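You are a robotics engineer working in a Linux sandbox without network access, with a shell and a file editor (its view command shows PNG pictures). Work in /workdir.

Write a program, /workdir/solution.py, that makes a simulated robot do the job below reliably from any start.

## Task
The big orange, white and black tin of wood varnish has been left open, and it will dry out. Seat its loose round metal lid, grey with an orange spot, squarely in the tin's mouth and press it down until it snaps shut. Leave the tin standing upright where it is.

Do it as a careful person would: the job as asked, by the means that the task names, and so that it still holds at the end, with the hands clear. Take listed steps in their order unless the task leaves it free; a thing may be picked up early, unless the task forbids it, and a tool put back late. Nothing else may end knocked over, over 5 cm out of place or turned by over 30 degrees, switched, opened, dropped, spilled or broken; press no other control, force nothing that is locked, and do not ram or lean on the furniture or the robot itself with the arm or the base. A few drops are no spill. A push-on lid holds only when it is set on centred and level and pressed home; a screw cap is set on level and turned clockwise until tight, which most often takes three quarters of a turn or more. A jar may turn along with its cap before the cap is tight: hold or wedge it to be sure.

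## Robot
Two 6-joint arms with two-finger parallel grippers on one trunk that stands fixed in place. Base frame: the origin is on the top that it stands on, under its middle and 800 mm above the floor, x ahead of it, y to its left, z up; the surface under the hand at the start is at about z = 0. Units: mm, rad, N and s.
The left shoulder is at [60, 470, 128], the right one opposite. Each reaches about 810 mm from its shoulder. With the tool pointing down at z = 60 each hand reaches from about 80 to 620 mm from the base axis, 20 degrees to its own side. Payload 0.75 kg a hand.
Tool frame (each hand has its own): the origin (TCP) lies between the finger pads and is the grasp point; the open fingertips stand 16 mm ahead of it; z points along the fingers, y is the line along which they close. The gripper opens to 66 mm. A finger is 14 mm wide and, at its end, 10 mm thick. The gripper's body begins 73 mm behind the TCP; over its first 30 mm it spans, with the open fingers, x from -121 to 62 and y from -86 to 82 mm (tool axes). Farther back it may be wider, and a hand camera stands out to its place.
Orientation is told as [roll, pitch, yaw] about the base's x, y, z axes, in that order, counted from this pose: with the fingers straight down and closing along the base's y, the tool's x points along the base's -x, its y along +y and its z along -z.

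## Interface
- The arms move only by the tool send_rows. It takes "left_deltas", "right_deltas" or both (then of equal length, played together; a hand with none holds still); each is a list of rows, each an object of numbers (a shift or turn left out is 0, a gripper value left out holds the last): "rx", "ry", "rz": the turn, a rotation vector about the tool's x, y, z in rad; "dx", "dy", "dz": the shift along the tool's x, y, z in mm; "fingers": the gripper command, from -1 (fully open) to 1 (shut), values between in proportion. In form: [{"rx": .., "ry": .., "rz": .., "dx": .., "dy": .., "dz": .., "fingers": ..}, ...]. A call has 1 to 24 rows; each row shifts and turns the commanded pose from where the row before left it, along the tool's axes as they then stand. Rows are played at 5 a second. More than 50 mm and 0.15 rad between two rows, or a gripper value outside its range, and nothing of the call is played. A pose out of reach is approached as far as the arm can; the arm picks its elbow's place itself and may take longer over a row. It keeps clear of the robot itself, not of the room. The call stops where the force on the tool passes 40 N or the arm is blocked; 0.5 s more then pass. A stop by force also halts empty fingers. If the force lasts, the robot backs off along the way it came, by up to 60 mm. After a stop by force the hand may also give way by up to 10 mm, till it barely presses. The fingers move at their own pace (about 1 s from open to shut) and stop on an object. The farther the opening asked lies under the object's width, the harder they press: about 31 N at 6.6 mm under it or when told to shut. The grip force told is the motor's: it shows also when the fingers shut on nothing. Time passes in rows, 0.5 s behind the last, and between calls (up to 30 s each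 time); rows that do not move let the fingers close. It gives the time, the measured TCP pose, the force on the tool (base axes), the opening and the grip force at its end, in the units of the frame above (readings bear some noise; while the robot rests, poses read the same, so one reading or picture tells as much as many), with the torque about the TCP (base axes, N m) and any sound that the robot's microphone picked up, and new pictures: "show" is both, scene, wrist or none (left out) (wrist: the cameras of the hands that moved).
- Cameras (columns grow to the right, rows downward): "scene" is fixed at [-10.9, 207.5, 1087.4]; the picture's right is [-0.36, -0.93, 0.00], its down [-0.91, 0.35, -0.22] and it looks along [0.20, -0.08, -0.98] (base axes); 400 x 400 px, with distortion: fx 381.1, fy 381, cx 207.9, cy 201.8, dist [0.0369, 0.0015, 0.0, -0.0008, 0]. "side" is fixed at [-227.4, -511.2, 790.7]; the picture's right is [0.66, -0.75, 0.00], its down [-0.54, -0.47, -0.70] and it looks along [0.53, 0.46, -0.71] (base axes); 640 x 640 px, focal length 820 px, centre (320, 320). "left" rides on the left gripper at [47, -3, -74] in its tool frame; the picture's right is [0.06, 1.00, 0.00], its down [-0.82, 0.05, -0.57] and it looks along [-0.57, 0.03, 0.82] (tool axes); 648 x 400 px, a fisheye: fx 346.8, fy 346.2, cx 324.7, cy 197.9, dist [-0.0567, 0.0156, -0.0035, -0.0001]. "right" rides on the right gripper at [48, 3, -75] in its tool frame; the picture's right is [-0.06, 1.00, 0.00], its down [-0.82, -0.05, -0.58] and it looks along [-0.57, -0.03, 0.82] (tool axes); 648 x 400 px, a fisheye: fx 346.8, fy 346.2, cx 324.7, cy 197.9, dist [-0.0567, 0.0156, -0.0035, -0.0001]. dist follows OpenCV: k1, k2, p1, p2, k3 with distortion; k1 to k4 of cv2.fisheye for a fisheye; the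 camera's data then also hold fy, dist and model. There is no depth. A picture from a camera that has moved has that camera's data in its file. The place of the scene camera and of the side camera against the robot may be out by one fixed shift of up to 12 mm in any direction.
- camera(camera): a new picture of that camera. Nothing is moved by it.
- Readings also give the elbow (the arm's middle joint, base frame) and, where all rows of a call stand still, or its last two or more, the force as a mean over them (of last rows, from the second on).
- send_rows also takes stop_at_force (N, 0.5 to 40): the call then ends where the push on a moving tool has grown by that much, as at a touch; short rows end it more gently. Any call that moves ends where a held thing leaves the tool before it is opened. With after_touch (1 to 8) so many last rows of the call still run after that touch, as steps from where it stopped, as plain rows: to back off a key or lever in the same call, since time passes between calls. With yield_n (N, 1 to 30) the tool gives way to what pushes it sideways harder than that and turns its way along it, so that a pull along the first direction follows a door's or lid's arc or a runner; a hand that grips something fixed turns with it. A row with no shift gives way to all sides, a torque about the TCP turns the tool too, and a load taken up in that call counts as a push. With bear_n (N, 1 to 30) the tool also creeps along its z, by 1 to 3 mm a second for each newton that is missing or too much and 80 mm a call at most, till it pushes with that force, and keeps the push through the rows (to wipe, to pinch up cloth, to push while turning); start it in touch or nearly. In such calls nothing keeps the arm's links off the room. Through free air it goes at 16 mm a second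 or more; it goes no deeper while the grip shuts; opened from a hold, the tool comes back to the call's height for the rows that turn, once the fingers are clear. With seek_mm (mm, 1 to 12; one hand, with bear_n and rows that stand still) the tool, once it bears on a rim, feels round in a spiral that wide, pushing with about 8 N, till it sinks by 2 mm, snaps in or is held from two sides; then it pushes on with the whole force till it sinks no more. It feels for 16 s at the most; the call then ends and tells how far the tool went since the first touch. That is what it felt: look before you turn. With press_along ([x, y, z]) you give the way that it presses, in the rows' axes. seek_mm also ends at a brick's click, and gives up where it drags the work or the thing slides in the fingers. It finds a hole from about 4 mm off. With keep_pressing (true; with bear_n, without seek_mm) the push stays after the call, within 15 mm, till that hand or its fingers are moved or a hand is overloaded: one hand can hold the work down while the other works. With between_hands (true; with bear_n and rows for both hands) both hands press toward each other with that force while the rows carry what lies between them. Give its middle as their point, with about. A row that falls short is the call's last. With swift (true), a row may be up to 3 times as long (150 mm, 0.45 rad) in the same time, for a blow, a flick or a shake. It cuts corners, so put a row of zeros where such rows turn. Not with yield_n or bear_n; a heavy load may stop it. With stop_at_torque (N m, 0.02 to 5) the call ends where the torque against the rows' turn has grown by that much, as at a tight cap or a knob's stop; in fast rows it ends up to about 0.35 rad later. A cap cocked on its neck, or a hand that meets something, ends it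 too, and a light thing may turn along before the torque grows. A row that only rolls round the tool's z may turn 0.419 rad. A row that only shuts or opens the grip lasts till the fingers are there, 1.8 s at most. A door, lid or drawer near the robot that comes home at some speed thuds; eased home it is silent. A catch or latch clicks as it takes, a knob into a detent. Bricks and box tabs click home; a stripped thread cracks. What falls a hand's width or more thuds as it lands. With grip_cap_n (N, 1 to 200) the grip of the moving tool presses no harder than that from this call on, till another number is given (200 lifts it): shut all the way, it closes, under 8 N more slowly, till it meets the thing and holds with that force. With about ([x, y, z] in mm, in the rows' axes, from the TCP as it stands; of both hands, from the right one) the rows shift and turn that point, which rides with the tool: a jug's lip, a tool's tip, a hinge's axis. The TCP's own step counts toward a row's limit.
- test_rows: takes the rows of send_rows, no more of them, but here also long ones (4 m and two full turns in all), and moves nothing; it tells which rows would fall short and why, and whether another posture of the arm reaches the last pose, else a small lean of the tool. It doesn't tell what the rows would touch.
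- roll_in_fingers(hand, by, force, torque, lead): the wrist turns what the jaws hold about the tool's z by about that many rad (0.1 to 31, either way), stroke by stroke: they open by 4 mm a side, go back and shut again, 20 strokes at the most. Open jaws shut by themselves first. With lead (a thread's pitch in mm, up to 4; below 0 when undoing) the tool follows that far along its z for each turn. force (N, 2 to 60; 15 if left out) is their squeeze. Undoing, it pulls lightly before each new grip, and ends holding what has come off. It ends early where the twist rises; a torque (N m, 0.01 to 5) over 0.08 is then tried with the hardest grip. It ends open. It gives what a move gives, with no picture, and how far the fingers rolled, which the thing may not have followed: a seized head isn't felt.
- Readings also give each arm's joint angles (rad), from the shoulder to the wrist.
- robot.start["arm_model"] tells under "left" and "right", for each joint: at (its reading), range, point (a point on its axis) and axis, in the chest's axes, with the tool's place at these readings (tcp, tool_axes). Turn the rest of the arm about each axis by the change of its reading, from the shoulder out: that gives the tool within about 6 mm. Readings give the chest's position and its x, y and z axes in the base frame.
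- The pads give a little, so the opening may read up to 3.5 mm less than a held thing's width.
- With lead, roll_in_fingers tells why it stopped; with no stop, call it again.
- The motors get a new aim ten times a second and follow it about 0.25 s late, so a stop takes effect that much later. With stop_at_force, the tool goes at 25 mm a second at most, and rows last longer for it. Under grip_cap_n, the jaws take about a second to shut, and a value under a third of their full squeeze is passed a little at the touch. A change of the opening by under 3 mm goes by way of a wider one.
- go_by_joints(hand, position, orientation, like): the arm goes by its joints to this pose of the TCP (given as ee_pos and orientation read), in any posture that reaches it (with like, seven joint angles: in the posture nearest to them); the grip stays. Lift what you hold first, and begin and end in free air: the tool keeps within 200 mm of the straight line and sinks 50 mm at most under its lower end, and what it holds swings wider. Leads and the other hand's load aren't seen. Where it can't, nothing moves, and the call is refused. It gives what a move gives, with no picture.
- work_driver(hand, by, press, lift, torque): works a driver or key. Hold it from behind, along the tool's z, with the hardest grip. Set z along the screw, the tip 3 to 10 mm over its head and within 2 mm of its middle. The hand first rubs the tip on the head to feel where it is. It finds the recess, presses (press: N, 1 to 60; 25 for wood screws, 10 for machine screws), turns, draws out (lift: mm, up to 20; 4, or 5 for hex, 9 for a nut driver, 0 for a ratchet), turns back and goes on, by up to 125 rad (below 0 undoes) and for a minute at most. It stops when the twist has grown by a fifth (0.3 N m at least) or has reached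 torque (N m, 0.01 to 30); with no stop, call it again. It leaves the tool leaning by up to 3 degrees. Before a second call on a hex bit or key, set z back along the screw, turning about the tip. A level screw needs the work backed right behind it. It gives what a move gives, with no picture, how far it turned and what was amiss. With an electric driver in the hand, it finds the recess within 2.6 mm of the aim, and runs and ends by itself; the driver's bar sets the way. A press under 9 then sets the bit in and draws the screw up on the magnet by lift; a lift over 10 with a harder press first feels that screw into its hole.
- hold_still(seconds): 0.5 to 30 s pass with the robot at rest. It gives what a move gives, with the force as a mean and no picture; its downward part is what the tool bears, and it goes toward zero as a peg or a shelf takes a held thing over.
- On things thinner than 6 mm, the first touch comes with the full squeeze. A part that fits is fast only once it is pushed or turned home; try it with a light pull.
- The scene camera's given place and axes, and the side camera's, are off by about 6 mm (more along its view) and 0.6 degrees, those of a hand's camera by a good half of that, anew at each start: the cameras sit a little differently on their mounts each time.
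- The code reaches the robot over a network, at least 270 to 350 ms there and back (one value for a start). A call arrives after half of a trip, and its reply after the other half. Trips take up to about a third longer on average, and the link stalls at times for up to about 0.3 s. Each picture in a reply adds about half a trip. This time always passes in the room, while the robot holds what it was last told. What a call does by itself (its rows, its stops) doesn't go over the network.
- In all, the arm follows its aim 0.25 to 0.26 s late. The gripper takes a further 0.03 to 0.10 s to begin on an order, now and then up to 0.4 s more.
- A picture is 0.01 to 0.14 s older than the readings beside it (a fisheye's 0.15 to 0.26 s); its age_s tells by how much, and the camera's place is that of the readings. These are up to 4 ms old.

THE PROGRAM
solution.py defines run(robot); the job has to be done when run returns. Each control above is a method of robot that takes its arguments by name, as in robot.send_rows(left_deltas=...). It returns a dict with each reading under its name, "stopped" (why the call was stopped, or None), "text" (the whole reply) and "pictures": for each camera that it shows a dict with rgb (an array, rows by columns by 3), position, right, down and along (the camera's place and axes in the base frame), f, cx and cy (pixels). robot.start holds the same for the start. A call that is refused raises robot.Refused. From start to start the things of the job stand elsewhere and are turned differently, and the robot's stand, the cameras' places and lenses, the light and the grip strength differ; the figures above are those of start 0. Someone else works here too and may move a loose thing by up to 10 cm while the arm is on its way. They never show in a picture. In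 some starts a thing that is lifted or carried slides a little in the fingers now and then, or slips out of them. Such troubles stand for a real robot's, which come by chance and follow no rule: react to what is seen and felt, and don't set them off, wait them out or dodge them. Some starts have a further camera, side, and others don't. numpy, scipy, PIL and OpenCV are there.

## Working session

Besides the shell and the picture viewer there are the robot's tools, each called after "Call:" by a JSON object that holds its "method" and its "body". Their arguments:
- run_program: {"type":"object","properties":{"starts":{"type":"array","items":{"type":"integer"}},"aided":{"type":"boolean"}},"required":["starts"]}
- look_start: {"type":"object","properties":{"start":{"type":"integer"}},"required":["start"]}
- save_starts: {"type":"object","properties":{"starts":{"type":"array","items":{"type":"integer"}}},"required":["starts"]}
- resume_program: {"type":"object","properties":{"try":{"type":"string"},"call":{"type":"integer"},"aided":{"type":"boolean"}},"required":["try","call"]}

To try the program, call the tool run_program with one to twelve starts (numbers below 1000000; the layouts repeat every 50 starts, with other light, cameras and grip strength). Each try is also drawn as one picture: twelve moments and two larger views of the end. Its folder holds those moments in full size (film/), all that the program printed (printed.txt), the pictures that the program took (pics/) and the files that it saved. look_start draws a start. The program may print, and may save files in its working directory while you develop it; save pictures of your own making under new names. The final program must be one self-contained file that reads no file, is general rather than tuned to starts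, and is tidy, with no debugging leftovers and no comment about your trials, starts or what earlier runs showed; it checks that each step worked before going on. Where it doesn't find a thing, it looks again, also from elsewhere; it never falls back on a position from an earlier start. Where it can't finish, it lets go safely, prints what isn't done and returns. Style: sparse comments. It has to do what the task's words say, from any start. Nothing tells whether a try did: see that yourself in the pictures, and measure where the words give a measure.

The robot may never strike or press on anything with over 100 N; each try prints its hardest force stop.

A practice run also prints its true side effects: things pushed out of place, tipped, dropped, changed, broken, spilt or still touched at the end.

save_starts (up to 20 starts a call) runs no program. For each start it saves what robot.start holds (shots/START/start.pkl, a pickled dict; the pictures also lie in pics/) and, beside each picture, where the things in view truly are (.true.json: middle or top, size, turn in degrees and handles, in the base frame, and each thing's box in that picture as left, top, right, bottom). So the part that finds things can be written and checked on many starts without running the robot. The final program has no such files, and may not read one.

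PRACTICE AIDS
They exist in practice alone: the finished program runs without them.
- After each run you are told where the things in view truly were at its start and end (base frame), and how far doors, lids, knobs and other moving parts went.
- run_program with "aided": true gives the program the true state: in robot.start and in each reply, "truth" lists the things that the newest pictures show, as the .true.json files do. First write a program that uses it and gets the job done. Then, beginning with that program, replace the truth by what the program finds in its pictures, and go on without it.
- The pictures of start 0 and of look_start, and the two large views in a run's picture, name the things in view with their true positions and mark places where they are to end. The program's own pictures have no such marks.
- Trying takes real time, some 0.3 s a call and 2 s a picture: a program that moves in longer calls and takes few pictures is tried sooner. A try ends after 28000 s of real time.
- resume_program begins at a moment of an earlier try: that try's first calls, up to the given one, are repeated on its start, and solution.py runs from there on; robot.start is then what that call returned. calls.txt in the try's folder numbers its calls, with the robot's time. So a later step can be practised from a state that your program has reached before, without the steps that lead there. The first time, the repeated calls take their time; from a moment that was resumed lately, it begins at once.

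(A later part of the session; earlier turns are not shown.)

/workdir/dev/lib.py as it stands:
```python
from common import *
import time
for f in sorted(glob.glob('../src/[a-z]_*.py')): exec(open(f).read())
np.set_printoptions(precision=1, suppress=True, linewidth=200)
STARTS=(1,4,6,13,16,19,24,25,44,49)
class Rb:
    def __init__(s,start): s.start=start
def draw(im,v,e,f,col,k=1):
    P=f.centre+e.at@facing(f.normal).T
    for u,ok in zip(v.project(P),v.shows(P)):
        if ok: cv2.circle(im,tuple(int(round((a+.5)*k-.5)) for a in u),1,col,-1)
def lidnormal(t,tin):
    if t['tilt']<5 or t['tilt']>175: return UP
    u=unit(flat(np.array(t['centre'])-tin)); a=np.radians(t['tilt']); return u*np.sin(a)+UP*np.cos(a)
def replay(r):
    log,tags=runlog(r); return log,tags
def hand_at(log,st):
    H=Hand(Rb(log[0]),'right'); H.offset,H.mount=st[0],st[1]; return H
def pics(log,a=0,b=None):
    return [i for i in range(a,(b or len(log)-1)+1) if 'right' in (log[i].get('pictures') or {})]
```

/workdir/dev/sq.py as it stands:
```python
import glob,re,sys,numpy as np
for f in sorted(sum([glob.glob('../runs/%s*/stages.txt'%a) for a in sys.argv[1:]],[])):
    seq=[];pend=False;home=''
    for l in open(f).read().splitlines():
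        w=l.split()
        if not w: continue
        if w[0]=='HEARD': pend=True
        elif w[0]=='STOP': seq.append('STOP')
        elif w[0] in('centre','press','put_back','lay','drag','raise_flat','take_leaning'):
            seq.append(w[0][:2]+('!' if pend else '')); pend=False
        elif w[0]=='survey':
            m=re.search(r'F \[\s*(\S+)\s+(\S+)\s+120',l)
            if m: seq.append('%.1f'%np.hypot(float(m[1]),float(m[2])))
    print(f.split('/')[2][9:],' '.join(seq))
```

Call:
{"method": "run_program", "body": {"starts": [30006,30108,30222,30326,30430,30532,30636,30737,30839,30942,31044,31148]}}

```text
start 30006: the program ran to its end; ended at 97 s after 34 calls; force stops 0; side effects: none; picture: runs/048_start30006/film.png
truly, at the start (base frame, mm): wood varnish tin middle [158.0, -78.0, 59.0], turned 62.0 degrees; model table middle [310.0, 375.0, 51.0], turned 172.0 degrees; plywood offcut middle [410.0, 545.0, 5.0], turned -145.0 degrees; model stool middle [480.0, 340.0, 38.0], turned -168.0 degrees; paint mixing cup middle [260.0, 485.0, 23.0], turned 180.0 degrees; plywood offcut middle [385.0, 600.0, 5.0], turned 160.0 degrees; beeswax block middle [275.0, 590.0, 11.0], turned -85.0 degrees; battery charger middle [520.0, 600.0, 14.0], turned -90.0 degrees; blue art brush middle [430.0, 255.0, 5.0], turned -3.0 degrees; rinsing glass middle [265.0, 255.0, 46.0], turned 180.0 degrees; sanding block middle [425.0, 710.0, 15.0], turned -176.0 degrees; charging lead middle [603.0, 360.0, 2.0]; sponge middle [275.0, 705.0, 16.0]; red art brush middle [425.0, 215.0, 5.0], turned 3.0 degrees; lid middle [200.0, -105.0, 119.0], turned 180.0 degrees; battery charger cord middle [574.0, 692.0, 11.0]
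truly, at the end (base frame, mm): wood varnish tin middle [154.0, -75.0, 59.0], turned 61.0 degrees; model table middle [310.0, 375.0, 51.0], turned 172.0 degrees; paint mixing cup middle [260.0, 485.0, 23.0], turned 180.0 degrees; model stool middle [480.0, 340.0, 38.0], turned -168.0 degrees; beeswax block middle [275.0, 590.0, 11.0], turned -85.0 degrees; plywood offcut middle [410.0, 545.0, 5.0], turned -145.0 degrees; rinsing glass middle [265.0, 255.0, 46.0], turned 180.0 degrees; plywood offcut middle [385.0, 600.0, 5.0], turned 160.0 degrees; small wooden chair middle [627.0, -481.0, 165.0], turned 174.0 degrees; blue art brush middle [430.0, 255.0, 5.0], turned -3.0 degrees; sponge middle [275.0, 705.0, 16.0]; battery charger middle [520.0, 600.0, 14.0], turned -90.0 degrees; turntable plate middle [623.0, -491.0, 72.0], turned to 0.0 degrees (shut 0.0, open 90.0); lid of the green paint middle [270.0, 145.0, 45.0], turned 180.0 degrees; lid of the blue paint middle [350.0, 145.0, 45.0], turned 180.0 degrees; red art brush middle [425.0, 215.0, 5.0], turned 3.0 degrees
truly, parts that move: turntable plate turns from 0 (shut) to 90 (open) degrees: 0 at the start, 0 to 0 on the way, 0 at the end; teach arm fore link turns from 0 (shut) to 100 (open) degrees: 0 at the start, 0 to 0 on the way, 0 at the end; teach arm upper link turns from 0 (shut) to 60 (open) degrees: -0 at the start, -0 to -0 on the way, -0 at the end; teach arm hand turns from 0 (shut) to 110 (open) degrees: 0 at the start, 0 to 0 on the way, 0 at the end
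The lid is shut.
cent pres

start 30108: the program ran to its end; ended at 130 s after 46 calls; force stops 0; side effects: none; picture: runs/048_start30108/film.png
truly, at the start (base frame, mm): wood varnish tin middle [179.0, -58.0, 59.0], turned -129.0 degrees; lid middle [200.0, -105.0, 119.0], turned -180.0 degrees; lid of the green paint middle [270.0, 145.0, 45.0], turned 180.0 degrees; lid of the blue paint middle [350.0, 145.0, 45.0], turned 180.0 degrees; pot of green paint middle [270.0, 145.0, 24.0], turned 180.0 degrees; pot of blue paint middle [350.0, 145.0, 24.0], turned 180.0 degrees; lid of the red paint middle [430.0, 145.0, 45.0], turned 180.0 degrees; pot of red paint middle [430.0, 145.0, 24.0], turned 180.0 degrees; red elbow wire middle [557.0, -52.0, 147.0]; green elbow wire middle [557.0, -50.0, 142.0]; teach arm upper link middle [563.0, -42.0, 127.0], turned to -0.0 degrees (shut 0.0, open 60.0); rinsing glass middle [265.0, 255.0, 46.0], turned 180.0 degrees; stirring stick middle [480.0, 95.0, 2.0], turned -4.0 degrees; teach arm fore link middle [554.0, -67.0, 90.0], turned to 0.0 degrees (shut 0.0, open 100.0); teach arm hand middle [549.0, -51.0, 38.0], turned to 0.0 degrees (shut 0.0, open 110.0); red art brush middle [425.0, 215.0, 5.0], turned 3.0 degrees
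truly, at the end (base frame, mm): wood varnish tin middle [178.0, -64.0, 59.0], turned -130.0 degrees; model table middle [310.0, 375.0, 51.0], turned 172.0 degrees; paint mixing cup middle [260.0, 485.0, 23.0], turned -180.0 degrees; model stool middle [480.0, 340.0, 38.0], turned -168.0 degrees; beeswax block middle [275.0, 590.0, 11.0], turned -85.0 degrees; plywood offcut middle [410.0, 545.0, 5.0], turned -145.0 degrees; rinsing glass middle [265.0, 255.0, 46.0], turned 180.0 degrees; plywood offcut middle [385.0, 600.0, 5.0], turned 160.0 degrees; small wooden chair middle [627.0, -481.0, 165.0], turned 174.0 degrees; blue art brush middle [430.0, 255.0, 5.0], turned -3.0 degrees; sponge middle [275.0, 705.0, 16.0]; battery charger middle [520.0, 600.0, 14.0], turned -90.0 degrees; turntable plate middle [624.0, -491.0, 72.0], turned to 0.0 degrees (shut 0.0, open 90.0); lid of the green paint middle [270.0, 145.0, 45.0], turned 180.0 degrees; lid of the blue paint middle [350.0, 145.0, 45.0], turned 180.0 degrees; red art brush middle [425.0, 215.0, 5.0], turned 3.0 degrees
truly, parts that move: teach arm upper link turns from 0 (shut) to 60 (open) degrees: -0 at the start, -0 to -0 on the way, -0 at the end; teach arm fore link turns from 0 (shut) to 100 (open) degrees: 0 at the start, 0 to 0 on the way, 0 at the end; teach arm hand turns from 0 (shut) to 110 (open) degrees: 0 at the start, 0 to 0 on the way, 0 at the end; turntable plate turns from 0 (shut) to 90 (open) degrees: 0 at the start, 0 to 0 on the way, 0 at the end
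The lid is shut.
cent pres put_

start 30222: the program ran to its end; ended at 170 s after 63 calls; force stops 0; side effects: none; picture: runs/048_start30222/film.png
truly, at the start (base frame, mm): wood varnish tin middle [178.0, -172.0, 59.0], turned -93.0 degrees; model table middle [310.0, 325.0, 51.0], turned 172.0 degrees; plywood offcut middle [410.0, 495.0, 5.0], turned -145.0 degrees; plywood offcut middle [385.0, 550.0, 5.0], turned 160.0 degrees; paint mixing cup middle [260.0, 435.0, 23.0], turned 180.0 degrees; model stool middle [480.0, 290.0, 38.0], turned -168.0 degrees; beeswax block middle [275.0, 540.0, 11.0], turned -85.0 degrees; battery charger middle [520.0, 550.0, 14.0], turned -90.0 degrees; sanding block middle [425.0, 660.0, 15.0], turned -176.0 degrees; lid middle [200.0, -155.0, 119.0], turned 180.0 degrees; small wooden chair middle [627.0, -531.0, 165.0], turned 174.0 degrees; sponge middle [275.0, 655.0, 16.0]; battery charger plug middle [628.0, 665.0, 78.0], turned -90.0 degrees; charging lead middle [603.0, 310.0, 2.0]; turntable plate middle [623.0, -541.0, 72.0], turned to 0.0 degrees (shut 0.0, open 90.0); rinsing glass middle [265.0, 205.0, 46.0], turned 180.0 degrees
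truly, at the end (base frame, mm): wood varnish tin middle [182.0, -167.0, 59.0], turned -91.0 degrees; model table middle [310.0, 325.0, 51.0], turned 172.0 degrees; paint mixing cup middle [260.0, 435.0, 23.0], turned 180.0 degrees; beeswax block middle [275.0, 540.0, 11.0], turned -85.0 degrees; plywood offcut middle [410.0, 495.0, 5.0], turned -145.0 degrees; plywood offcut middle [385.0, 550.0, 5.0], turned 160.0 degrees; model stool middle [480.0, 290.0, 38.0], turned -168.0 degrees; lid middle [182.0, -167.0, 119.0], turned 179.0 degrees; sponge middle [275.0, 655.0, 16.0]; small wooden chair middle [627.0, -531.0, 165.0], turned 174.0 degrees; rinsing glass middle [265.0, 205.0, 46.0], turned 180.0 degrees; battery charger middle [520.0, 550.0, 14.0], turned -90.0 degrees; sanding block middle [425.0, 660.0, 15.0], turned -176.0 degrees; turntable plate middle [623.0, -541.0, 72.0], turned to 0.0 degrees (shut 0.0, open 90.0); blue art brush middle [430.0, 205.0, 5.0], turned -3.0 degrees; red art brush middle [425.0, 165.0, 5.0], turned 3.0 degrees
truly, parts that move: turntable plate turns from 0 (shut) to 90 (open) degrees: 0 at the start, 0 to 0 on the way, 0 at the end; teach arm fore link turns from 0 (shut) to 100 (open) degrees: 0 at the start, 0 to 0 on the way, 0 at the end; teach arm upper link turns from 0 (shut) to 60 (open) degrees: -0 at the start, -0 to -0 on the way, -0 at the end; teach arm hand turns from 0 (shut) to 110 (open) degrees: 0 at the start, 0 to 0 on the way, 0 at the end; teach arm swivel turns from 0 (shut) to -45 (open) degrees: -0 at the start, -0 to -0 on the way, -0 at the end
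The lid is shut.
cent cent cent cent pres put_

start 30326: the program ran to its end; ended at 231 s after 89 calls; force stops 0; side effects: none; picture: runs/048_start30326/film.png
truly, at the start (base frame, mm): wood varnish tin middle [79.0, -235.0, 59.0], turned -81.0 degrees; sanding block middle [425.0, 510.0, 15.0], turned -176.0 degrees; plywood offcut middle [385.0, 400.0, 5.0], turned 160.0 degrees; sponge middle [275.0, 505.0, 16.0]; plywood offcut middle [410.0, 345.0, 5.0], turned -145.0 degrees; battery charger middle [520.0, 400.0, 14.0], turned -90.0 degrees; beeswax block middle [275.0, 390.0, 11.0], turned -85.0 degrees; battery charger plug middle [628.0, 515.0, 78.0], turned -90.0 degrees; battery charger cord middle [574.0, 492.0, 11.0]; paint mixing cup middle [260.0, 285.0, 23.0], turned -180.0 degrees; model table middle [310.0, 175.0, 51.0], turned 172.0 degrees; teach arm upper link middle [563.0, -242.0, 127.0], turned to -0.0 degrees (shut 0.0, open 60.0); lid middle [200.0, -305.0, 2.0], turned 180.0 degrees; model stool middle [480.0, 140.0, 38.0], turned -168.0 degrees; teach arm fore link middle [554.0, -267.0, 90.0], turned to 0.0 degrees (shut 0.0, open 100.0); lid of the green paint middle [270.0, -55.0, 45.0], turned 180.0 degrees
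truly, at the end (base frame, mm): wood varnish tin middle [76.0, -232.0, 59.0], turned -80.0 degrees; sponge middle [275.0, 505.0, 16.0]; beeswax block middle [275.0, 390.0, 11.0], turned -85.0 degrees; plywood offcut middle [385.0, 400.0, 5.0], turned 160.0 degrees; sanding block middle [425.0, 510.0, 15.0], turned -176.0 degrees; paint mixing cup middle [260.0, 285.0, 23.0], turned -180.0 degrees; plywood offcut middle [410.0, 345.0, 5.0], turned -145.0 degrees; model table middle [310.0, 175.0, 51.0], turned 172.0 degrees; teach arm upper link middle [563.0, -242.0, 127.0], turned to -0.0 degrees (shut 0.0, open 60.0); teach arm fore link middle [554.0, -267.0, 90.0], turned to 0.0 degrees (shut 0.0, open 100.0); battery charger middle [520.0, 400.0, 14.0], turned -90.0 degrees; lid middle [76.0, -232.0, 119.0], turned -152.0 degrees; battery charger plug middle [628.0, 515.0, 78.0], turned -90.0 degrees; teach arm hand middle [549.0, -251.0, 38.0], turned to 0.0 degrees (shut 0.0, open 110.0); battery charger cord middle [574.0, 492.0, 11.0]; small wooden chair middle [627.0, -681.0, 165.0], turned 174.0 degrees
truly, parts that move: teach arm upper link turns from 0 (shut) to 60 (open) degrees: -0 at the start, -0 to -0 on the way, -0 at the end; teach arm fore link turns from 0 (shut) to 100 (open) degrees: 0 at the start, 0 to 0 on the way, 0 at the end; teach arm hand turns from 0 (shut) to 110 (open) degrees: 0 at the start, 0 to 0 on the way, 0 at the end
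The lid is shut.
drag rais lay cent pres put_

start 30430: the program ran to its end; ended at 282 s after 102 calls; force stops 0; side effects: none; picture: runs/048_start30430/film.png
truly, at the start (base frame, mm): wood varnish tin middle [141.0, 43.0, 59.0], turned -18.0 degrees; lid of the blue paint middle [350.0, 145.0, 45.0], turned 180.0 degrees; lid of the green paint middle [270.0, 145.0, 45.0], turned 180.0 degrees; lid of the red paint middle [430.0, 145.0, 45.0], turned 180.0 degrees; pot of blue paint middle [350.0, 145.0, 24.0], turned 180.0 degrees; pot of green paint middle [270.0, 145.0, 24.0], turned 180.0 degrees; pot of red paint middle [430.0, 145.0, 24.0], turned 180.0 degrees; rinsing glass middle [265.0, 255.0, 46.0], turned 180.0 degrees; lid middle [200.0, -105.0, 2.0], turned 180.0 degrees; red art brush middle [425.0, 215.0, 5.0], turned 3.0 degrees; red elbow wire middle [557.0, -52.0, 147.0]; stirring stick middle [480.0, 95.0, 2.0], turned -4.0 degrees; blue art brush middle [430.0, 255.0, 5.0], turned -3.0 degrees; model table middle [310.0, 375.0, 51.0], turned 172.0 degrees; teach arm fore link middle [554.0, -68.0, 90.0], turned to 0.0 degrees (shut 0.0, open 100.0); teach arm upper link middle [563.0, -42.0, 127.0], turned to -0.0 degrees (shut 0.0, open 60.0)
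truly, at the end (base frame, mm): wood varnish tin middle [142.0, 41.0, 59.0], turned -13.0 degrees; model table middle [310.0, 375.0, 51.0], turned 172.0 degrees; paint mixing cup middle [260.0, 485.0, 23.0], turned 180.0 degrees; model stool middle [480.0, 340.0, 38.0], turned -168.0 degrees; beeswax block middle [275.0, 590.0, 11.0], turned -85.0 degrees; plywood offcut middle [410.0, 545.0, 5.0], turned -145.0 degrees; plywood offcut middle [385.0, 600.0, 5.0], turned 160.0 degrees; rinsing glass middle [265.0, 255.0, 46.0], turned 180.0 degrees; small wooden chair middle [627.0, -481.0, 165.0], turned 174.0 degrees; battery charger middle [520.0, 600.0, 14.0], turned -90.0 degrees; sponge middle [275.0, 705.0, 16.0]; blue art brush middle [430.0, 255.0, 5.0], turned -3.0 degrees; turntable plate middle [623.0, -491.0, 72.0], turned to 0.0 degrees (shut 0.0, open 90.0); sanding block middle [425.0, 710.0, 15.0], turned -176.0 degrees; red art brush middle [425.0, 215.0, 5.0], turned 3.0 degrees; lid of the blue paint middle [350.0, 145.0, 45.0], turned 180.0 degrees
truly, parts that move: teach arm fore link turns from 0 (shut) to 100 (open) degrees: 0 at the start, 0 to 0 on the way, 0 at the end; teach arm upper link turns from 0 (shut) to 60 (open) degrees: -0 at the start, -0 to -0 on the way, -0 at the end; teach arm hand turns from 0 (shut) to 110 (open) degrees: 0 at the start, 0 to 0 on the way, 0 at the end; teach arm swivel turns from 0 (shut) to -45 (open) degrees: -0 at the start, -0 to -0 on the way, -0 at the end; turntable plate turns from 0 (shut) to 90 (open) degrees: 0 at the start, 0 to 0 on the way, 0 at the end
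The lid is shut.
drag rais lay cent pres put_

start 30532: the program ran to its end; ended at 314 s after 107 calls; force stops 0; side effects: none; picture: runs/048_start30532/film.png
truly, at the start (base frame, mm): wood varnish tin middle [161.0, 21.0, 59.0], turned 66.0 degrees; lid of the blue paint middle [350.0, 145.0, 45.0], turned 180.0 degrees; lid of the green paint middle [270.0, 145.0, 45.0], turned 180.0 degrees; lid of the red paint middle [430.0, 145.0, 45.0], turned 180.0 degrees; pot of blue paint middle [350.0, 145.0, 24.0], turned 180.0 degrees; pot of green paint middle [270.0, 145.0, 24.0], turned 180.0 degrees; pot of red paint middle [430.0, 145.0, 24.0], turned 180.0 degrees; rinsing glass middle [265.0, 255.0, 46.0], turned 180.0 degrees; stirring stick middle [480.0, 95.0, 2.0], turned -4.0 degrees; red art brush middle [425.0, 215.0, 5.0], turned 3.0 degrees; blue art brush middle [430.0, 255.0, 5.0], turned -3.0 degrees; teach arm upper link middle [563.0, -42.0, 127.0], turned to -0.0 degrees (shut 0.0, open 60.0); model table middle [310.0, 375.0, 51.0], turned 172.0 degrees; lid middle [200.0, -105.0, 2.0], turned 180.0 degrees; teach arm fore link middle [554.0, -68.0, 90.0], turned to 0.0 degrees (shut 0.0, open 100.0); teach arm swivel middle [587.0, -17.0, 85.0], turned to -0.0 degrees (shut 0.0, open -45.0)
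truly, at the end (base frame, mm): wood varnish tin middle [163.0, 21.0, 59.0], turned 71.0 degrees; model table middle [310.0, 375.0, 51.0], turned 172.0 degrees; paint mixing cup middle [260.0, 485.0, 23.0], turned 180.0 degrees; model stool middle [480.0, 340.0, 38.0], turned -168.0 degrees; beeswax block middle [275.0, 590.0, 11.0], turned -85.0 degrees; plywood offcut middle [410.0, 545.0, 5.0], turned -145.0 degrees; rinsing glass middle [265.0, 255.0, 46.0], turned 180.0 degrees; plywood offcut middle [385.0, 600.0, 5.0], turned 160.0 degrees; small wooden chair middle [627.0, -481.0, 165.0], turned 174.0 degrees; blue art brush middle [430.0, 255.0, 5.0], turned -3.0 degrees; sponge middle [275.0, 705.0, 16.0]; battery charger middle [520.0, 600.0, 14.0], turned -90.0 degrees; turntable plate middle [623.0, -491.0, 72.0], turned to 0.0 degrees (shut 0.0, open 90.0); lid of the blue paint middle [350.0, 145.0, 45.0], turned 180.0 degrees; lid of the green paint middle [270.0, 145.0, 45.0], turned 180.0 degrees; red art brush middle [425.0, 215.0, 5.0], turned 3.0 degrees
truly, parts that move: teach arm upper link turns from 0 (shut) to 60 (open) degrees: -0 at the start, -0 to -0 on the way, -0 at the end; teach arm fore link turns from 0 (shut) to 100 (open) degrees: 0 at the start, 0 to 0 on the way, 0 at the end; teach arm swivel turns from 0 (shut) to -45 (open) degrees: -0 at the start, -0 to -0 on the way, -0 at the end; teach arm hand turns from 0 (shut) to 110 (open) degrees: 0 at the start, 0 to 0 on the way, 0 at the end; turntable plate turns from 0 (shut) to 90 (open) degrees: 0 at the start, 0 to 0 on the way, 0 at the end
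The lid is shut.
drag rais lay cent pres put_

start 30636: the program ran to its end; ended at 290 s after 97 calls; force stops 0; side effects: none; picture: runs/048_start30636/film.png
truly, at the start (base frame, mm): wood varnish tin middle [162.0, 76.0, 59.0], turned 148.0 degrees; lid of the blue paint middle [350.0, 195.0, 45.0], turned 180.0 degrees; lid of the red paint middle [430.0, 195.0, 45.0], turned 180.0 degrees; lid of the green paint middle [270.0, 195.0, 45.0], turned 180.0 degrees; pot of blue paint middle [350.0, 195.0, 24.0], turned 180.0 degrees; pot of red paint middle [430.0, 195.0, 24.0], turned 180.0 degrees; red elbow wire middle [557.0, -2.0, 147.0]; pot of green paint middle [270.0, 195.0, 24.0], turned 180.0 degrees; teach arm upper link middle [563.0, 8.0, 127.0], turned to -0.0 degrees (shut 0.0, open 60.0); red art brush middle [425.0, 265.0, 5.0], turned 3.0 degrees; rinsing glass middle [265.0, 305.0, 46.0], turned 180.0 degrees; teach arm fore link middle [554.0, -18.0, 90.0], turned to 0.0 degrees (shut 0.0, open 100.0); stirring stick middle [480.0, 145.0, 2.0], turned -4.0 degrees; blue art brush middle [430.0, 305.0, 5.0], turned -3.0 degrees; lid middle [200.0, -55.0, 2.0], turned 180.0 degrees; model table middle [310.0, 425.0, 51.0], turned 172.0 degrees
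truly, at the end (base frame, mm): wood varnish tin middle [163.0, 73.0, 59.0], turned 143.0 degrees; model table middle [310.0, 425.0, 51.0], turned 172.0 degrees; rinsing glass middle [265.0, 305.0, 46.0], turned 180.0 degrees; model stool middle [480.0, 390.0, 38.0], turned -168.0 degrees; plywood offcut middle [410.0, 595.0, 5.0], turned -145.0 degrees; lid of the green paint middle [270.0, 195.0, 45.0], turned 180.0 degrees; small wooden chair middle [627.0, -431.0, 165.0], turned 174.0 degrees; blue art brush middle [430.0, 305.0, 5.0], turned -3.0 degrees; lid of the blue paint middle [350.0, 195.0, 45.0], turned 180.0 degrees; plywood offcut middle [385.0, 650.0, 5.0], turned 160.0 degrees; red art brush middle [425.0, 265.0, 5.0], turned 3.0 degrees; lid of the red paint middle [430.0, 195.0, 45.0], turned 180.0 degrees; pot of green paint middle [270.0, 195.0, 24.0], turned 180.0 degrees; pot of blue paint middle [350.0, 195.0, 24.0], turned 180.0 degrees; turntable plate middle [623.0, -441.0, 72.0], turned to 0.0 degrees (shut 0.0, open 90.0); pot of red paint middle [430.0, 195.0, 24.0], turned 180.0 degrees
truly, parts that move: teach arm upper link turns from 0 (shut) to 60 (open) degrees: -0 at the start, -0 to -0 on the way, -0 at the end; teach arm fore link turns from 0 (shut) to 100 (open) degrees: 0 at the start, 0 to 0 on the way, 0 at the end; teach arm hand turns from 0 (shut) to 110 (open) degrees: 0 at the start, 0 to 0 on the way, 0 at the end; teach arm swivel turns from 0 (shut) to -45 (open) degrees: -0 at the start, -0 to -0 on the way, -0 at the end; turntable plate turns from 0 (shut) to 90 (open) degrees: 0 at the start, 0 to 0 on the way, 0 at the end
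The lid is shut.
drag rais lay cent pres put_

start 30737: the program ran to its end; ended at 259 s after 97 calls; force stops 0; side effects: none; picture: runs/048_start30737/film.png
truly, at the start (base frame, mm): wood varnish tin middle [143.0, -37.0, 59.0], turned -175.0 degrees; lid of the blue paint middle [350.0, 195.0, 45.0], turned 180.0 degrees; lid of the green paint middle [270.0, 195.0, 45.0], turned 180.0 degrees; red elbow wire middle [557.0, -2.0, 147.0]; lid of the red paint middle [430.0, 195.0, 45.0], turned 180.0 degrees; green elbow wire middle [557.0, -1.0, 142.0]; pot of blue paint middle [350.0, 195.0, 24.0], turned 180.0 degrees; teach arm upper link middle [563.0, 8.0, 127.0], turned to -0.0 degrees (shut 0.0, open 60.0); pot of green paint middle [270.0, 195.0, 24.0], turned 180.0 degrees; pot of red paint middle [430.0, 195.0, 24.0], turned 180.0 degrees; teach arm fore link middle [554.0, -18.0, 90.0], turned to 0.0 degrees (shut 0.0, open 100.0); lid middle [288.0, -70.0, 2.0], turned -28.0 degrees; stirring stick middle [480.0, 145.0, 2.0], turned -4.0 degrees; teach arm swivel middle [587.0, 33.0, 85.0], turned to -0.0 degrees (shut 0.0, open -45.0); teach arm hand middle [549.0, -1.0, 38.0], turned to 0.0 degrees (shut 0.0, open 110.0); red art brush middle [425.0, 265.0, 5.0], turned 3.0 degrees
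truly, at the end (base frame, mm): wood varnish tin middle [144.0, -39.0, 59.0], turned -179.0 degrees; model table middle [310.0, 425.0, 51.0], turned 172.0 degrees; paint mixing cup middle [260.0, 535.0, 23.0], turned 180.0 degrees; model stool middle [480.0, 390.0, 38.0], turned -168.0 degrees; rinsing glass middle [265.0, 305.0, 46.0], turned 180.0 degrees; plywood offcut middle [410.0, 595.0, 5.0], turned -145.0 degrees; small wooden chair middle [627.0, -431.0, 165.0], turned 174.0 degrees; blue art brush middle [430.0, 305.0, 5.0], turned -3.0 degrees; plywood offcut middle [385.0, 650.0, 5.0], turned 160.0 degrees; lid of the green paint middle [270.0, 195.0, 45.0], turned 180.0 degrees; lid of the blue paint middle [350.0, 195.0, 45.0], turned 180.0 degrees; red art brush middle [425.0, 265.0, 5.0], turned 3.0 degrees; lid of the red paint middle [430.0, 195.0, 45.0], turned 180.0 degrees; pot of green paint middle [270.0, 195.0, 24.0], turned 180.0 degrees; pot of blue paint middle [350.0, 195.0, 24.0], turned 180.0 degrees; turntable plate middle [623.0, -441.0, 72.0], turned to 0.0 degrees (shut 0.0, open 90.0)
truly, parts that move: teach arm upper link turns from 0 (shut) to 60 (open) degrees: -0 at the start, -0 to -0 on the way, -0 at the end; teach arm fore link turns from 0 (shut) to 100 (open) degrees: 0 at the start, 0 to 0 on the way, 0 at the end; teach arm swivel turns from 0 (shut) to -45 (open) degrees: -0 at the start, -0 to -0 on the way, -0 at the end; teach arm hand turns from 0 (shut) to 110 (open) degrees: 0 at the start, 0 to 0 on the way, 0 at the end; turntable plate turns from 0 (shut) to 90 (open) degrees: 0 at the start, 0 to 0 on the way, 0 at the end
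The lid is shut.
drag rais lay cent cent pres put_

start 30839: the program ran to its end; ended at 294 s after 123 calls; force stops 0; side effects: none; picture: runs/048_start30839/film.png
truly, at the start (base frame, mm): wood varnish tin middle [74.0, -250.0, 59.0], turned -56.0 degrees; sanding block middle [425.0, 510.0, 15.0], turned -176.0 degrees; plywood offcut middle [385.0, 400.0, 5.0], turned 160.0 degrees; sponge middle [275.0, 505.0, 16.0]; battery charger middle [520.0, 400.0, 14.0], turned -90.0 degrees; plywood offcut middle [410.0, 345.0, 5.0], turned -145.0 degrees; beeswax block middle [275.0, 390.0, 11.0], turned -85.0 degrees; battery charger plug middle [628.0, 515.0, 78.0], turned -90.0 degrees; teach arm fore link middle [554.0, -267.0, 90.0], turned to 0.0 degrees (shut 0.0, open 100.0); teach arm upper link middle [563.0, -242.0, 127.0], turned to -0.0 degrees (shut 0.0, open 60.0); battery charger cord middle [574.0, 492.0, 11.0]; paint mixing cup middle [260.0, 285.0, 23.0], turned -180.0 degrees; lid middle [200.0, -305.0, 2.0], turned 180.0 degrees; teach arm hand middle [549.0, -251.0, 38.0], turned to 0.0 degrees (shut 0.0, open 110.0); teach arm swivel middle [587.0, -217.0, 85.0], turned to -0.0 degrees (shut 0.0, open -45.0); model table middle [310.0, 175.0, 51.0], turned 172.0 degrees
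truly, at the end (base frame, mm): wood varnish tin middle [70.0, -247.0, 59.0], turned -52.0 degrees; sponge middle [275.0, 505.0, 16.0]; beeswax block middle [275.0, 390.0, 11.0], turned -85.0 degrees; plywood offcut middle [385.0, 400.0, 5.0], turned 160.0 degrees; sanding block middle [425.0, 510.0, 15.0], turned -176.0 degrees; paint mixing cup middle [260.0, 285.0, 23.0], turned -180.0 degrees; plywood offcut middle [410.0, 345.0, 5.0], turned -145.0 degrees; model table middle [310.0, 175.0, 51.0], turned 172.0 degrees; battery charger middle [520.0, 400.0, 14.0], turned -90.0 degrees; lid middle [70.0, -247.0, 119.0], turned 179.0 degrees; teach arm fore link middle [554.0, -267.0, 90.0], turned to 0.0 degrees (shut 0.0, open 100.0); teach arm upper link middle [563.0, -242.0, 127.0], turned to -0.0 degrees (shut 0.0, open 60.0); battery charger plug middle [628.0, 515.0, 78.0], turned -90.0 degrees; battery charger cord middle [574.0, 492.0, 11.0]; small wooden chair middle [627.0, -681.0, 165.0], turned 174.0 degrees; teach arm hand middle [549.0, -251.0, 38.0], turned to 0.0 degrees (shut 0.0, open 110.0)
truly, parts that move: teach arm fore link turns from 0 (shut) to 100 (open) degrees: 0 at the start, 0 to 0 on the way, 0 at the end; teach arm upper link turns from 0 (shut) to 60 (open) degrees: -0 at the start, -0 to -0 on the way, -0 at the end; teach arm hand turns from 0 (shut) to 110 (open) degrees: 0 at the start, 0 to 0 on the way, 0 at the end; teach arm swivel turns from 0 (shut) to -45 (open) degrees: -0 at the start, -0 to -0 on the way, -0 at the end
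Setback: the fingers didn't get the lid
The lid is shut.
drag rais drag rais lay cent pres put_

start 30942: the program ran to its end; ended at 213 s after 87 calls; force stops 0; side effects: none; picture: runs/048_start30942/film.png
truly, at the start (base frame, mm): wood varnish tin middle [79.0, -235.0, 59.0], turned -4.0 degrees; sanding block middle [425.0, 510.0, 15.0], turned -176.0 degrees; plywood offcut middle [385.0, 400.0, 5.0], turned 160.0 degrees; sponge middle [275.0, 505.0, 16.0]; plywood offcut middle [410.0, 345.0, 5.0], turned -145.0 degrees; battery charger middle [520.0, 400.0, 14.0], turned -90.0 degrees; beeswax block middle [275.0, 390.0, 11.0], turned -85.0 degrees; battery charger plug middle [628.0, 515.0, 78.0], turned -90.0 degrees; battery charger cord middle [574.0, 492.0, 11.0]; paint mixing cup middle [260.0, 285.0, 23.0], turned 180.0 degrees; model table middle [310.0, 175.0, 51.0], turned 172.0 degrees; teach arm upper link middle [563.0, -242.0, 127.0], turned to -0.0 degrees (shut 0.0, open 60.0); model stool middle [480.0, 140.0, 38.0], turned -168.0 degrees; lid middle [200.0, -305.0, 2.0], turned 180.0 degrees; teach arm fore link middle [554.0, -268.0, 90.0], turned to 0.0 degrees (shut 0.0, open 100.0); teach arm hand middle [549.0, -251.0, 38.0], turned to 0.0 degrees (shut 0.0, open 110.0)
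truly, at the end (base frame, mm): wood varnish tin middle [77.0, -232.0, 59.0], turned 0.0 degrees; sponge middle [275.0, 505.0, 16.0]; beeswax block middle [275.0, 390.0, 11.0], turned -85.0 degrees; plywood offcut middle [385.0, 400.0, 5.0], turned 160.0 degrees; sanding block middle [425.0, 510.0, 15.0], turned -176.0 degrees; paint mixing cup middle [260.0, 285.0, 23.0], turned 180.0 degrees; plywood offcut middle [410.0, 345.0, 5.0], turned -145.0 degrees; model table middle [310.0, 175.0, 51.0], turned 172.0 degrees; teach arm upper link middle [563.0, -242.0, 127.0], turned to -0.0 degrees (shut 0.0, open 60.0); teach arm fore link middle [554.0, -268.0, 90.0], turned to 0.0 degrees (shut 0.0, open 100.0); lid middle [77.0, -232.0, 119.0], turned -155.0 degrees; battery charger middle [520.0, 400.0, 14.0], turned -90.0 degrees; battery charger plug middle [628.0, 515.0, 78.0], turned -90.0 degrees; teach arm hand middle [549.0, -251.0, 38.0], turned to 0.0 degrees (shut 0.0, open 110.0); battery charger cord middle [574.0, 492.0, 11.0]; small wooden chair middle [627.0, -681.0, 165.0], turned 174.0 degrees
truly, parts that move: teach arm upper link turns from 0 (shut) to 60 (open) degrees: -0 at the start, -0 to -0 on the way, -0 at the end; teach arm fore link turns from 0 (shut) to 100 (open) degrees: 0 at the start, 0 to 0 on the way, 0 at the end; teach arm hand turns from 0 (shut) to 110 (open) degrees: 0 at the start, 0 to 0 on the way, 0 at the end; teach arm swivel turns from 0 (shut) to -45 (open) degrees: -0 at the start, -0 to -0 on the way, -0 at the end
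The lid is shut.
drag rais lay cent pres put_

start 31044: the program ran to its end; ended at 87 s after 33 calls; force stops 0; side effects: none; picture: runs/048_start31044/film.png
truly, at the start (base frame, mm): wood varnish tin middle [198.0, -147.0, 59.0], turned -131.0 degrees; plywood offcut middle [410.0, 495.0, 5.0], turned -145.0 degrees; model table middle [310.0, 325.0, 51.0], turned 172.0 degrees; plywood offcut middle [385.0, 550.0, 5.0], turned 160.0 degrees; paint mixing cup middle [260.0, 435.0, 23.0], turned -180.0 degrees; beeswax block middle [275.0, 540.0, 11.0], turned -85.0 degrees; battery charger middle [520.0, 550.0, 14.0], turned -90.0 degrees; model stool middle [480.0, 290.0, 38.0], turned -168.0 degrees; sanding block middle [425.0, 660.0, 15.0], turned -176.0 degrees; sponge middle [275.0, 655.0, 16.0]; charging lead middle [602.0, 310.0, 2.0]; blue art brush middle [430.0, 205.0, 5.0], turned -3.0 degrees; rinsing glass middle [265.0, 205.0, 46.0], turned 180.0 degrees; lid middle [200.0, -155.0, 119.0], turned -180.0 degrees; red art brush middle [425.0, 165.0, 5.0], turned 3.0 degrees; small wooden chair middle [627.0, -531.0, 165.0], turned 174.0 degrees
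truly, at the end (base frame, mm): wood varnish tin middle [196.0, -141.0, 59.0], turned -128.0 degrees; model table middle [310.0, 325.0, 51.0], turned 172.0 degrees; paint mixing cup middle [260.0, 435.0, 23.0], turned -180.0 degrees; beeswax block middle [275.0, 540.0, 11.0], turned -85.0 degrees; plywood offcut middle [410.0, 495.0, 5.0], turned -145.0 degrees; plywood offcut middle [385.0, 550.0, 5.0], turned 160.0 degrees; model stool middle [480.0, 290.0, 38.0], turned -168.0 degrees; small wooden chair middle [627.0, -531.0, 165.0], turned 174.0 degrees; sponge middle [275.0, 655.0, 16.0]; lid middle [196.0, -141.0, 119.0], turned -177.0 degrees; rinsing glass middle [265.0, 205.0, 46.0], turned 180.0 degrees; battery charger middle [520.0, 550.0, 14.0], turned -90.0 degrees; sanding block middle [425.0, 660.0, 15.0], turned -176.0 degrees; turntable plate middle [624.0, -541.0, 72.0], turned to 0.0 degrees (shut 0.0, open 90.0); blue art brush middle [430.0, 205.0, 5.0], turned -3.0 degrees; red art brush middle [425.0, 165.0, 5.0], turned 3.0 degrees
truly, parts that move: turntable plate turns from 0 (shut) to 90 (open) degrees: 0 at the start, 0 to 0 on the way, 0 at the end; teach arm upper link turns from 0 (shut) to 60 (open) degrees: -0 at the start, -0 to -0 on the way, -0 at the end; teach arm fore link turns from 0 (shut) to 100 (open) degrees: 0 at the start, 0 to 0 on the way, 0 at the end; teach arm hand turns from 0 (shut) to 110 (open) degrees: 0 at the start, 0 to 0 on the way, 0 at the end
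The lid is shut.
cent pres

start 31148: the program ran to its end; ended at 245 s after 95 calls; force stops 0; side effects: none; picture: runs/048_start31148/film.png
truly, at the start (base frame, mm): wood varnish tin middle [177.0, -30.0, 59.0], turned 114.0 degrees; lid of the blue paint middle [350.0, 145.0, 45.0], turned 180.0 degrees; lid of the green paint middle [270.0, 145.0, 45.0], turned 180.0 degrees; lid of the red paint middle [430.0, 145.0, 45.0], turned 180.0 degrees; pot of blue paint middle [350.0, 145.0, 24.0], turned 180.0 degrees; pot of green paint middle [270.0, 145.0, 24.0], turned 180.0 degrees; pot of red paint middle [430.0, 145.0, 24.0], turned 180.0 degrees; stirring stick middle [480.0, 95.0, 2.0], turned -4.0 degrees; red elbow wire middle [557.0, -52.0, 147.0]; green elbow wire middle [557.0, -51.0, 142.0]; rinsing glass middle [265.0, 255.0, 46.0], turned 180.0 degrees; red art brush middle [425.0, 215.0, 5.0], turned 3.0 degrees; teach arm upper link middle [563.0, -42.0, 127.0], turned to -0.0 degrees (shut 0.0, open 60.0); teach arm fore link middle [554.0, -68.0, 90.0], turned to 0.0 degrees (shut 0.0, open 100.0); blue art brush middle [430.0, 255.0, 5.0], turned -3.0 degrees; teach arm swivel middle [587.0, -17.0, 85.0], turned to -0.0 degrees (shut 0.0, open -45.0)
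truly, at the end (base frame, mm): wood varnish tin middle [179.0, -34.0, 59.0], turned 112.0 degrees; model table middle [310.0, 375.0, 51.0], turned 172.0 degrees; paint mixing cup middle [260.0, 485.0, 23.0], turned 180.0 degrees; beeswax block middle [275.0, 590.0, 11.0], turned -85.0 degrees; model stool middle [480.0, 340.0, 38.0], turned -168.0 degrees; plywood offcut middle [410.0, 545.0, 5.0], turned -145.0 degrees; rinsing glass middle [265.0, 255.0, 46.0], turned 180.0 degrees; plywood offcut middle [385.0, 600.0, 5.0], turned 160.0 degrees; small wooden chair middle [627.0, -481.0, 165.0], turned 174.0 degrees; blue art brush middle [430.0, 255.0, 5.0], turned -3.0 degrees; battery charger middle [520.0, 600.0, 14.0], turned -90.0 degrees; turntable plate middle [623.0, -491.0, 72.0], turned to 0.0 degrees (shut 0.0, open 90.0); lid of the green paint middle [270.0, 145.0, 45.0], turned 180.0 degrees; lid of the blue paint middle [350.0, 145.0, 45.0], turned 180.0 degrees; sanding block middle [425.0, 710.0, 15.0], turned -176.0 degrees; red art brush middle [425.0, 215.0, 5.0], turned 3.0 degrees
truly, parts that move: teach arm upper link turns from 0 (shut) to 60 (open) degrees: -0 at the start, -0 to -0 on the way, -0 at the end; teach arm fore link turns from 0 (shut) to 100 (open) degrees: 0 at the start, 0 to 0 on the way, 0 at the end; teach arm swivel turns from 0 (shut) to -45 (open) degrees: -0 at the start, -0 to -0 on the way, -0 at the end; teach arm hand turns from 0 (shut) to 110 (open) degrees: 0 at the start, 0 to 0 on the way, 0 at the end; turntable plate turns from 0 (shut) to 90 (open) degrees: 0 at the start, 0 to 0 on the way, 0 at the end
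The lid is shut.
drag rais lay cent pres put_
```

```bash
cd /workdir/dev; python3 sq.py 048; OMP_NUM_THREADS=1 python3 q19.py 048 | sed 's/  */ /g; s/\.\]/]/g; s/\. / /g' | cut -c1-170; cut -c1-160 ../runs/048_start30839/stages.txt | head -12; cut -c1-160 ../runs/048_start30222/stages.txt
```

```text
30006 49.4 ce 2.0 pr! 0.6
30108 50.8 ce 0.2 pr! 0.2 pu 0.1
30222 28.3 ce 7.9 ce 6.8 ce 4.9 ce 0.3 pr! 0.4 pu 0.4
30326 dr ra la 25.6 ce 0.9 pr! 0.6 pu 0.4
30430 dr ra la 29.4 ce 1.3 1.1 pr! 0.6 pu 0.6
30532 dr ra la 32.6 ce 0.6 0.4 pr! 0.5 pu 0.3
30636 dr ra la 32.7 ce 2.4 0.7 pr! 0.2 pu 0.6
30737 dr ra la 33.3 ce 8.6 ce 1.1 pr! 0.6 pu 0.4
30839 dr ra dr ra la 38.3 ce 0.9 pr! 0.3 pu 0.4
30942 dr ra la 34.5 ce 0.4 pr! 0.4 pu 0.4
31044 7.6 ce 1.3 pr! 0.3
31148 dr ra la 24.9 ce 0.8 pr! 0.5 pu 0.7
30006 r lean 12 flip -1 z [-17 -16 -16 13] adv [64.1 3.7 3.9] F [0 6 6 1] Fz [ 5 -1 2 -8] | 49.4 > -1.2 1.6 tin 4.2 
30108 r lean 11 flip +1 z [-18 -21 -21 7] adv [66.6 3.2 2.1] F [-1 14 14 1] Fz [ 8 -2 -1 -10] | 50.8 > -0.1 0.2 tin 5.4 
30222 r lean 12 flip -1 z [-16 -17 -17 11] adv [46.1 2 2.4] F [ 1 18 17 2] Fz [ 6 0 1 -8] | 28.3 > 7.9 0.2 tin 8.8 
30222 r lean 12 flip -1 z [-15 -17 -17 12] adv [25.9 0.4 0.8] F [ 0 15 17 2] Fz [ 7 0 0 -8] | 7.9 > 6.8 0.5 tin 5.7 
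30222 r lean 12 flip -1 z [-15 -16 -16 12] adv [25 1.6 1.1] F [ 2 16 16 2] Fz [ 6 0 1 -8] | 6.8 > 4.7 -1.4 tin 6.0 
30222 r lean 12 flip -1 z [-15 -16 -16 13] adv [24.7 0.6 0.6] F [ 1 18 17 2] Fz [ 6 0 -1 -8] | 4.9 > -0.2 -0.3 tin 5.8 
30326 r lean 11 flip +1 z [-18 -20 -20 11] adv [42.6 1.8 1.9] F [1 8 7 0] Fz [ 7 -1 -1 -9] | 25.5 > 0.0 0.9 tin 6.4 
30430 r lean 12 flip -1 z [-16 -17 -17 10] adv [46.2 0 2.7] F [-2 17 18 2] Fz [ 7 -3 -2 -7] | 29.4 > -0.9 0.9 tin 1.3 
30532 r lean 12 flip +1 z [-17 -18 -18 7] adv [50.2 0.1 2.4] F [-1 19 19 -2] Fz [ 6 -1 -3 -8] | 32.6 > -0.6 0.3 tin 5.4 
30636 r lean 12 flip +1 z [-20 -19 -19 6] adv [51.9 0.2 1.3] F [-1 20 19 0] Fz [ 6 -2 -2 -8] | 32.7 > -2.3 0.2 tin 3.6 
30737 r lean 11 flip +1 z [-19 -21 -22 6] adv [50 1.8 2.5] F [-2 10 10 2] Fz [ 6 -1 -3 -10] | 33.3 > 8.6 0.7 tin 5.6 
30737 r lean 11 flip +1 z [-19 -21 -21 7] adv [23.4 4.3 2.9] F [-2 11 12 2] Fz [ 6 -1 -3 -10] | 8.6 > -1.0 0.5 tin 7.0 
30839 r lean 12 flip +1 z [-17 -16 -16 12] adv [54.3 1.6 2.6] F [-1 7 8 0] Fz [ 6 2 5 -8] | 38.3 > -0.1 -0.9 tin 8.0 
30942 r lean 12 flip +1 z [-20 -17 -17 11] adv [52 1.6 2.6] F [0 5 6 1] Fz [ 6 2 4 -10] | 34.5 > -0.2 -0.3 tin 8.0 
31044 r lean 11 flip -1 z [-14 -17 -17 13] adv [21.1 3.8 3.7] F [-1 12 12 1] Fz [ 8 -3 -2 -9] | 7.6 > -0.3 1.3 tin 6.2 
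31148 r lean 12 flip -1 z [-17 -19 -19 8] adv [40.4 2.1 3.9] F [-3 14 15 2] Fz [ 6 -2 -2 -9] | 24.9 > -0.7 0.3 tin 4.3 
prepare 8 off [-0.  -0.5 -0.2  4.1  0.3 -2. ]
survey 10 F [126.9 -54.1   3. ] t1 home [0.6 1.1]
look_close 12 fix [ 0.6  3.1 -0.5] 0.93
drag 22 
survey 24 F [106.3 -41.8   3. ] t0 home [0.7 1.3]
look_close 26 fix [ 0.2  4.2 -0.7] 0.82
raise_flat 43 open 0.0
survey 46 F [100.8 -35.8   3. ] t0 home [-13.4   6.9]
look_close 48 fix [ 0.6  2.2 -0.5] 0.86
drag 59 
survey 61 F [115.2   2.1   3. ] t1 home [-14.1   6.8]
look_close 63 fix [-0.7  4.1 -0.8] 0.76
prepare 8 off [ 0.   0.1 -0.8 -1.3  0.6 -3.9]
survey 9 F [ 22.4  17.3 120. ] t0 home [0.1 1.7]
look_close 10 fix [ 1.3 -2.3  0.8] 0.92
centre 15 
survey 17 F [  6.6   4.3 120. ] t0 home [-5.4 -5.9]
look_close 18 fix [ 1.1 -0.1  1.1] 0.92
centre 23 
survey 25 F [  6.2   2.9 120. ] t0 home [-9.9 -9.5]
look_close 26 fix [0.9 0.4 1.1] 0.92
centre 31 
survey 33 F [  3.7   3.2 120. ] t0 home [-14.9 -13. ]
look_close 34 fix [ 1.1 -0.1  1.3] 0.92
centre 39 
survey 41 F [ -0.3   0.1 120. ] t0 home [-19.  -17.2]
look_close 42 fix [0.6 0.2 2.7] 0.92
HEARD 48 snap
press 52 
survey 54 F [ -0.4   0.1 120. ] t0 home [-18.8 -17. ]
look_close 55 fix [1.5 0.3 1.8] 0.92
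put_back 60 
survey 62 F [ -0.2   0.3 120. ] t1 home [4.7 5.2]
```

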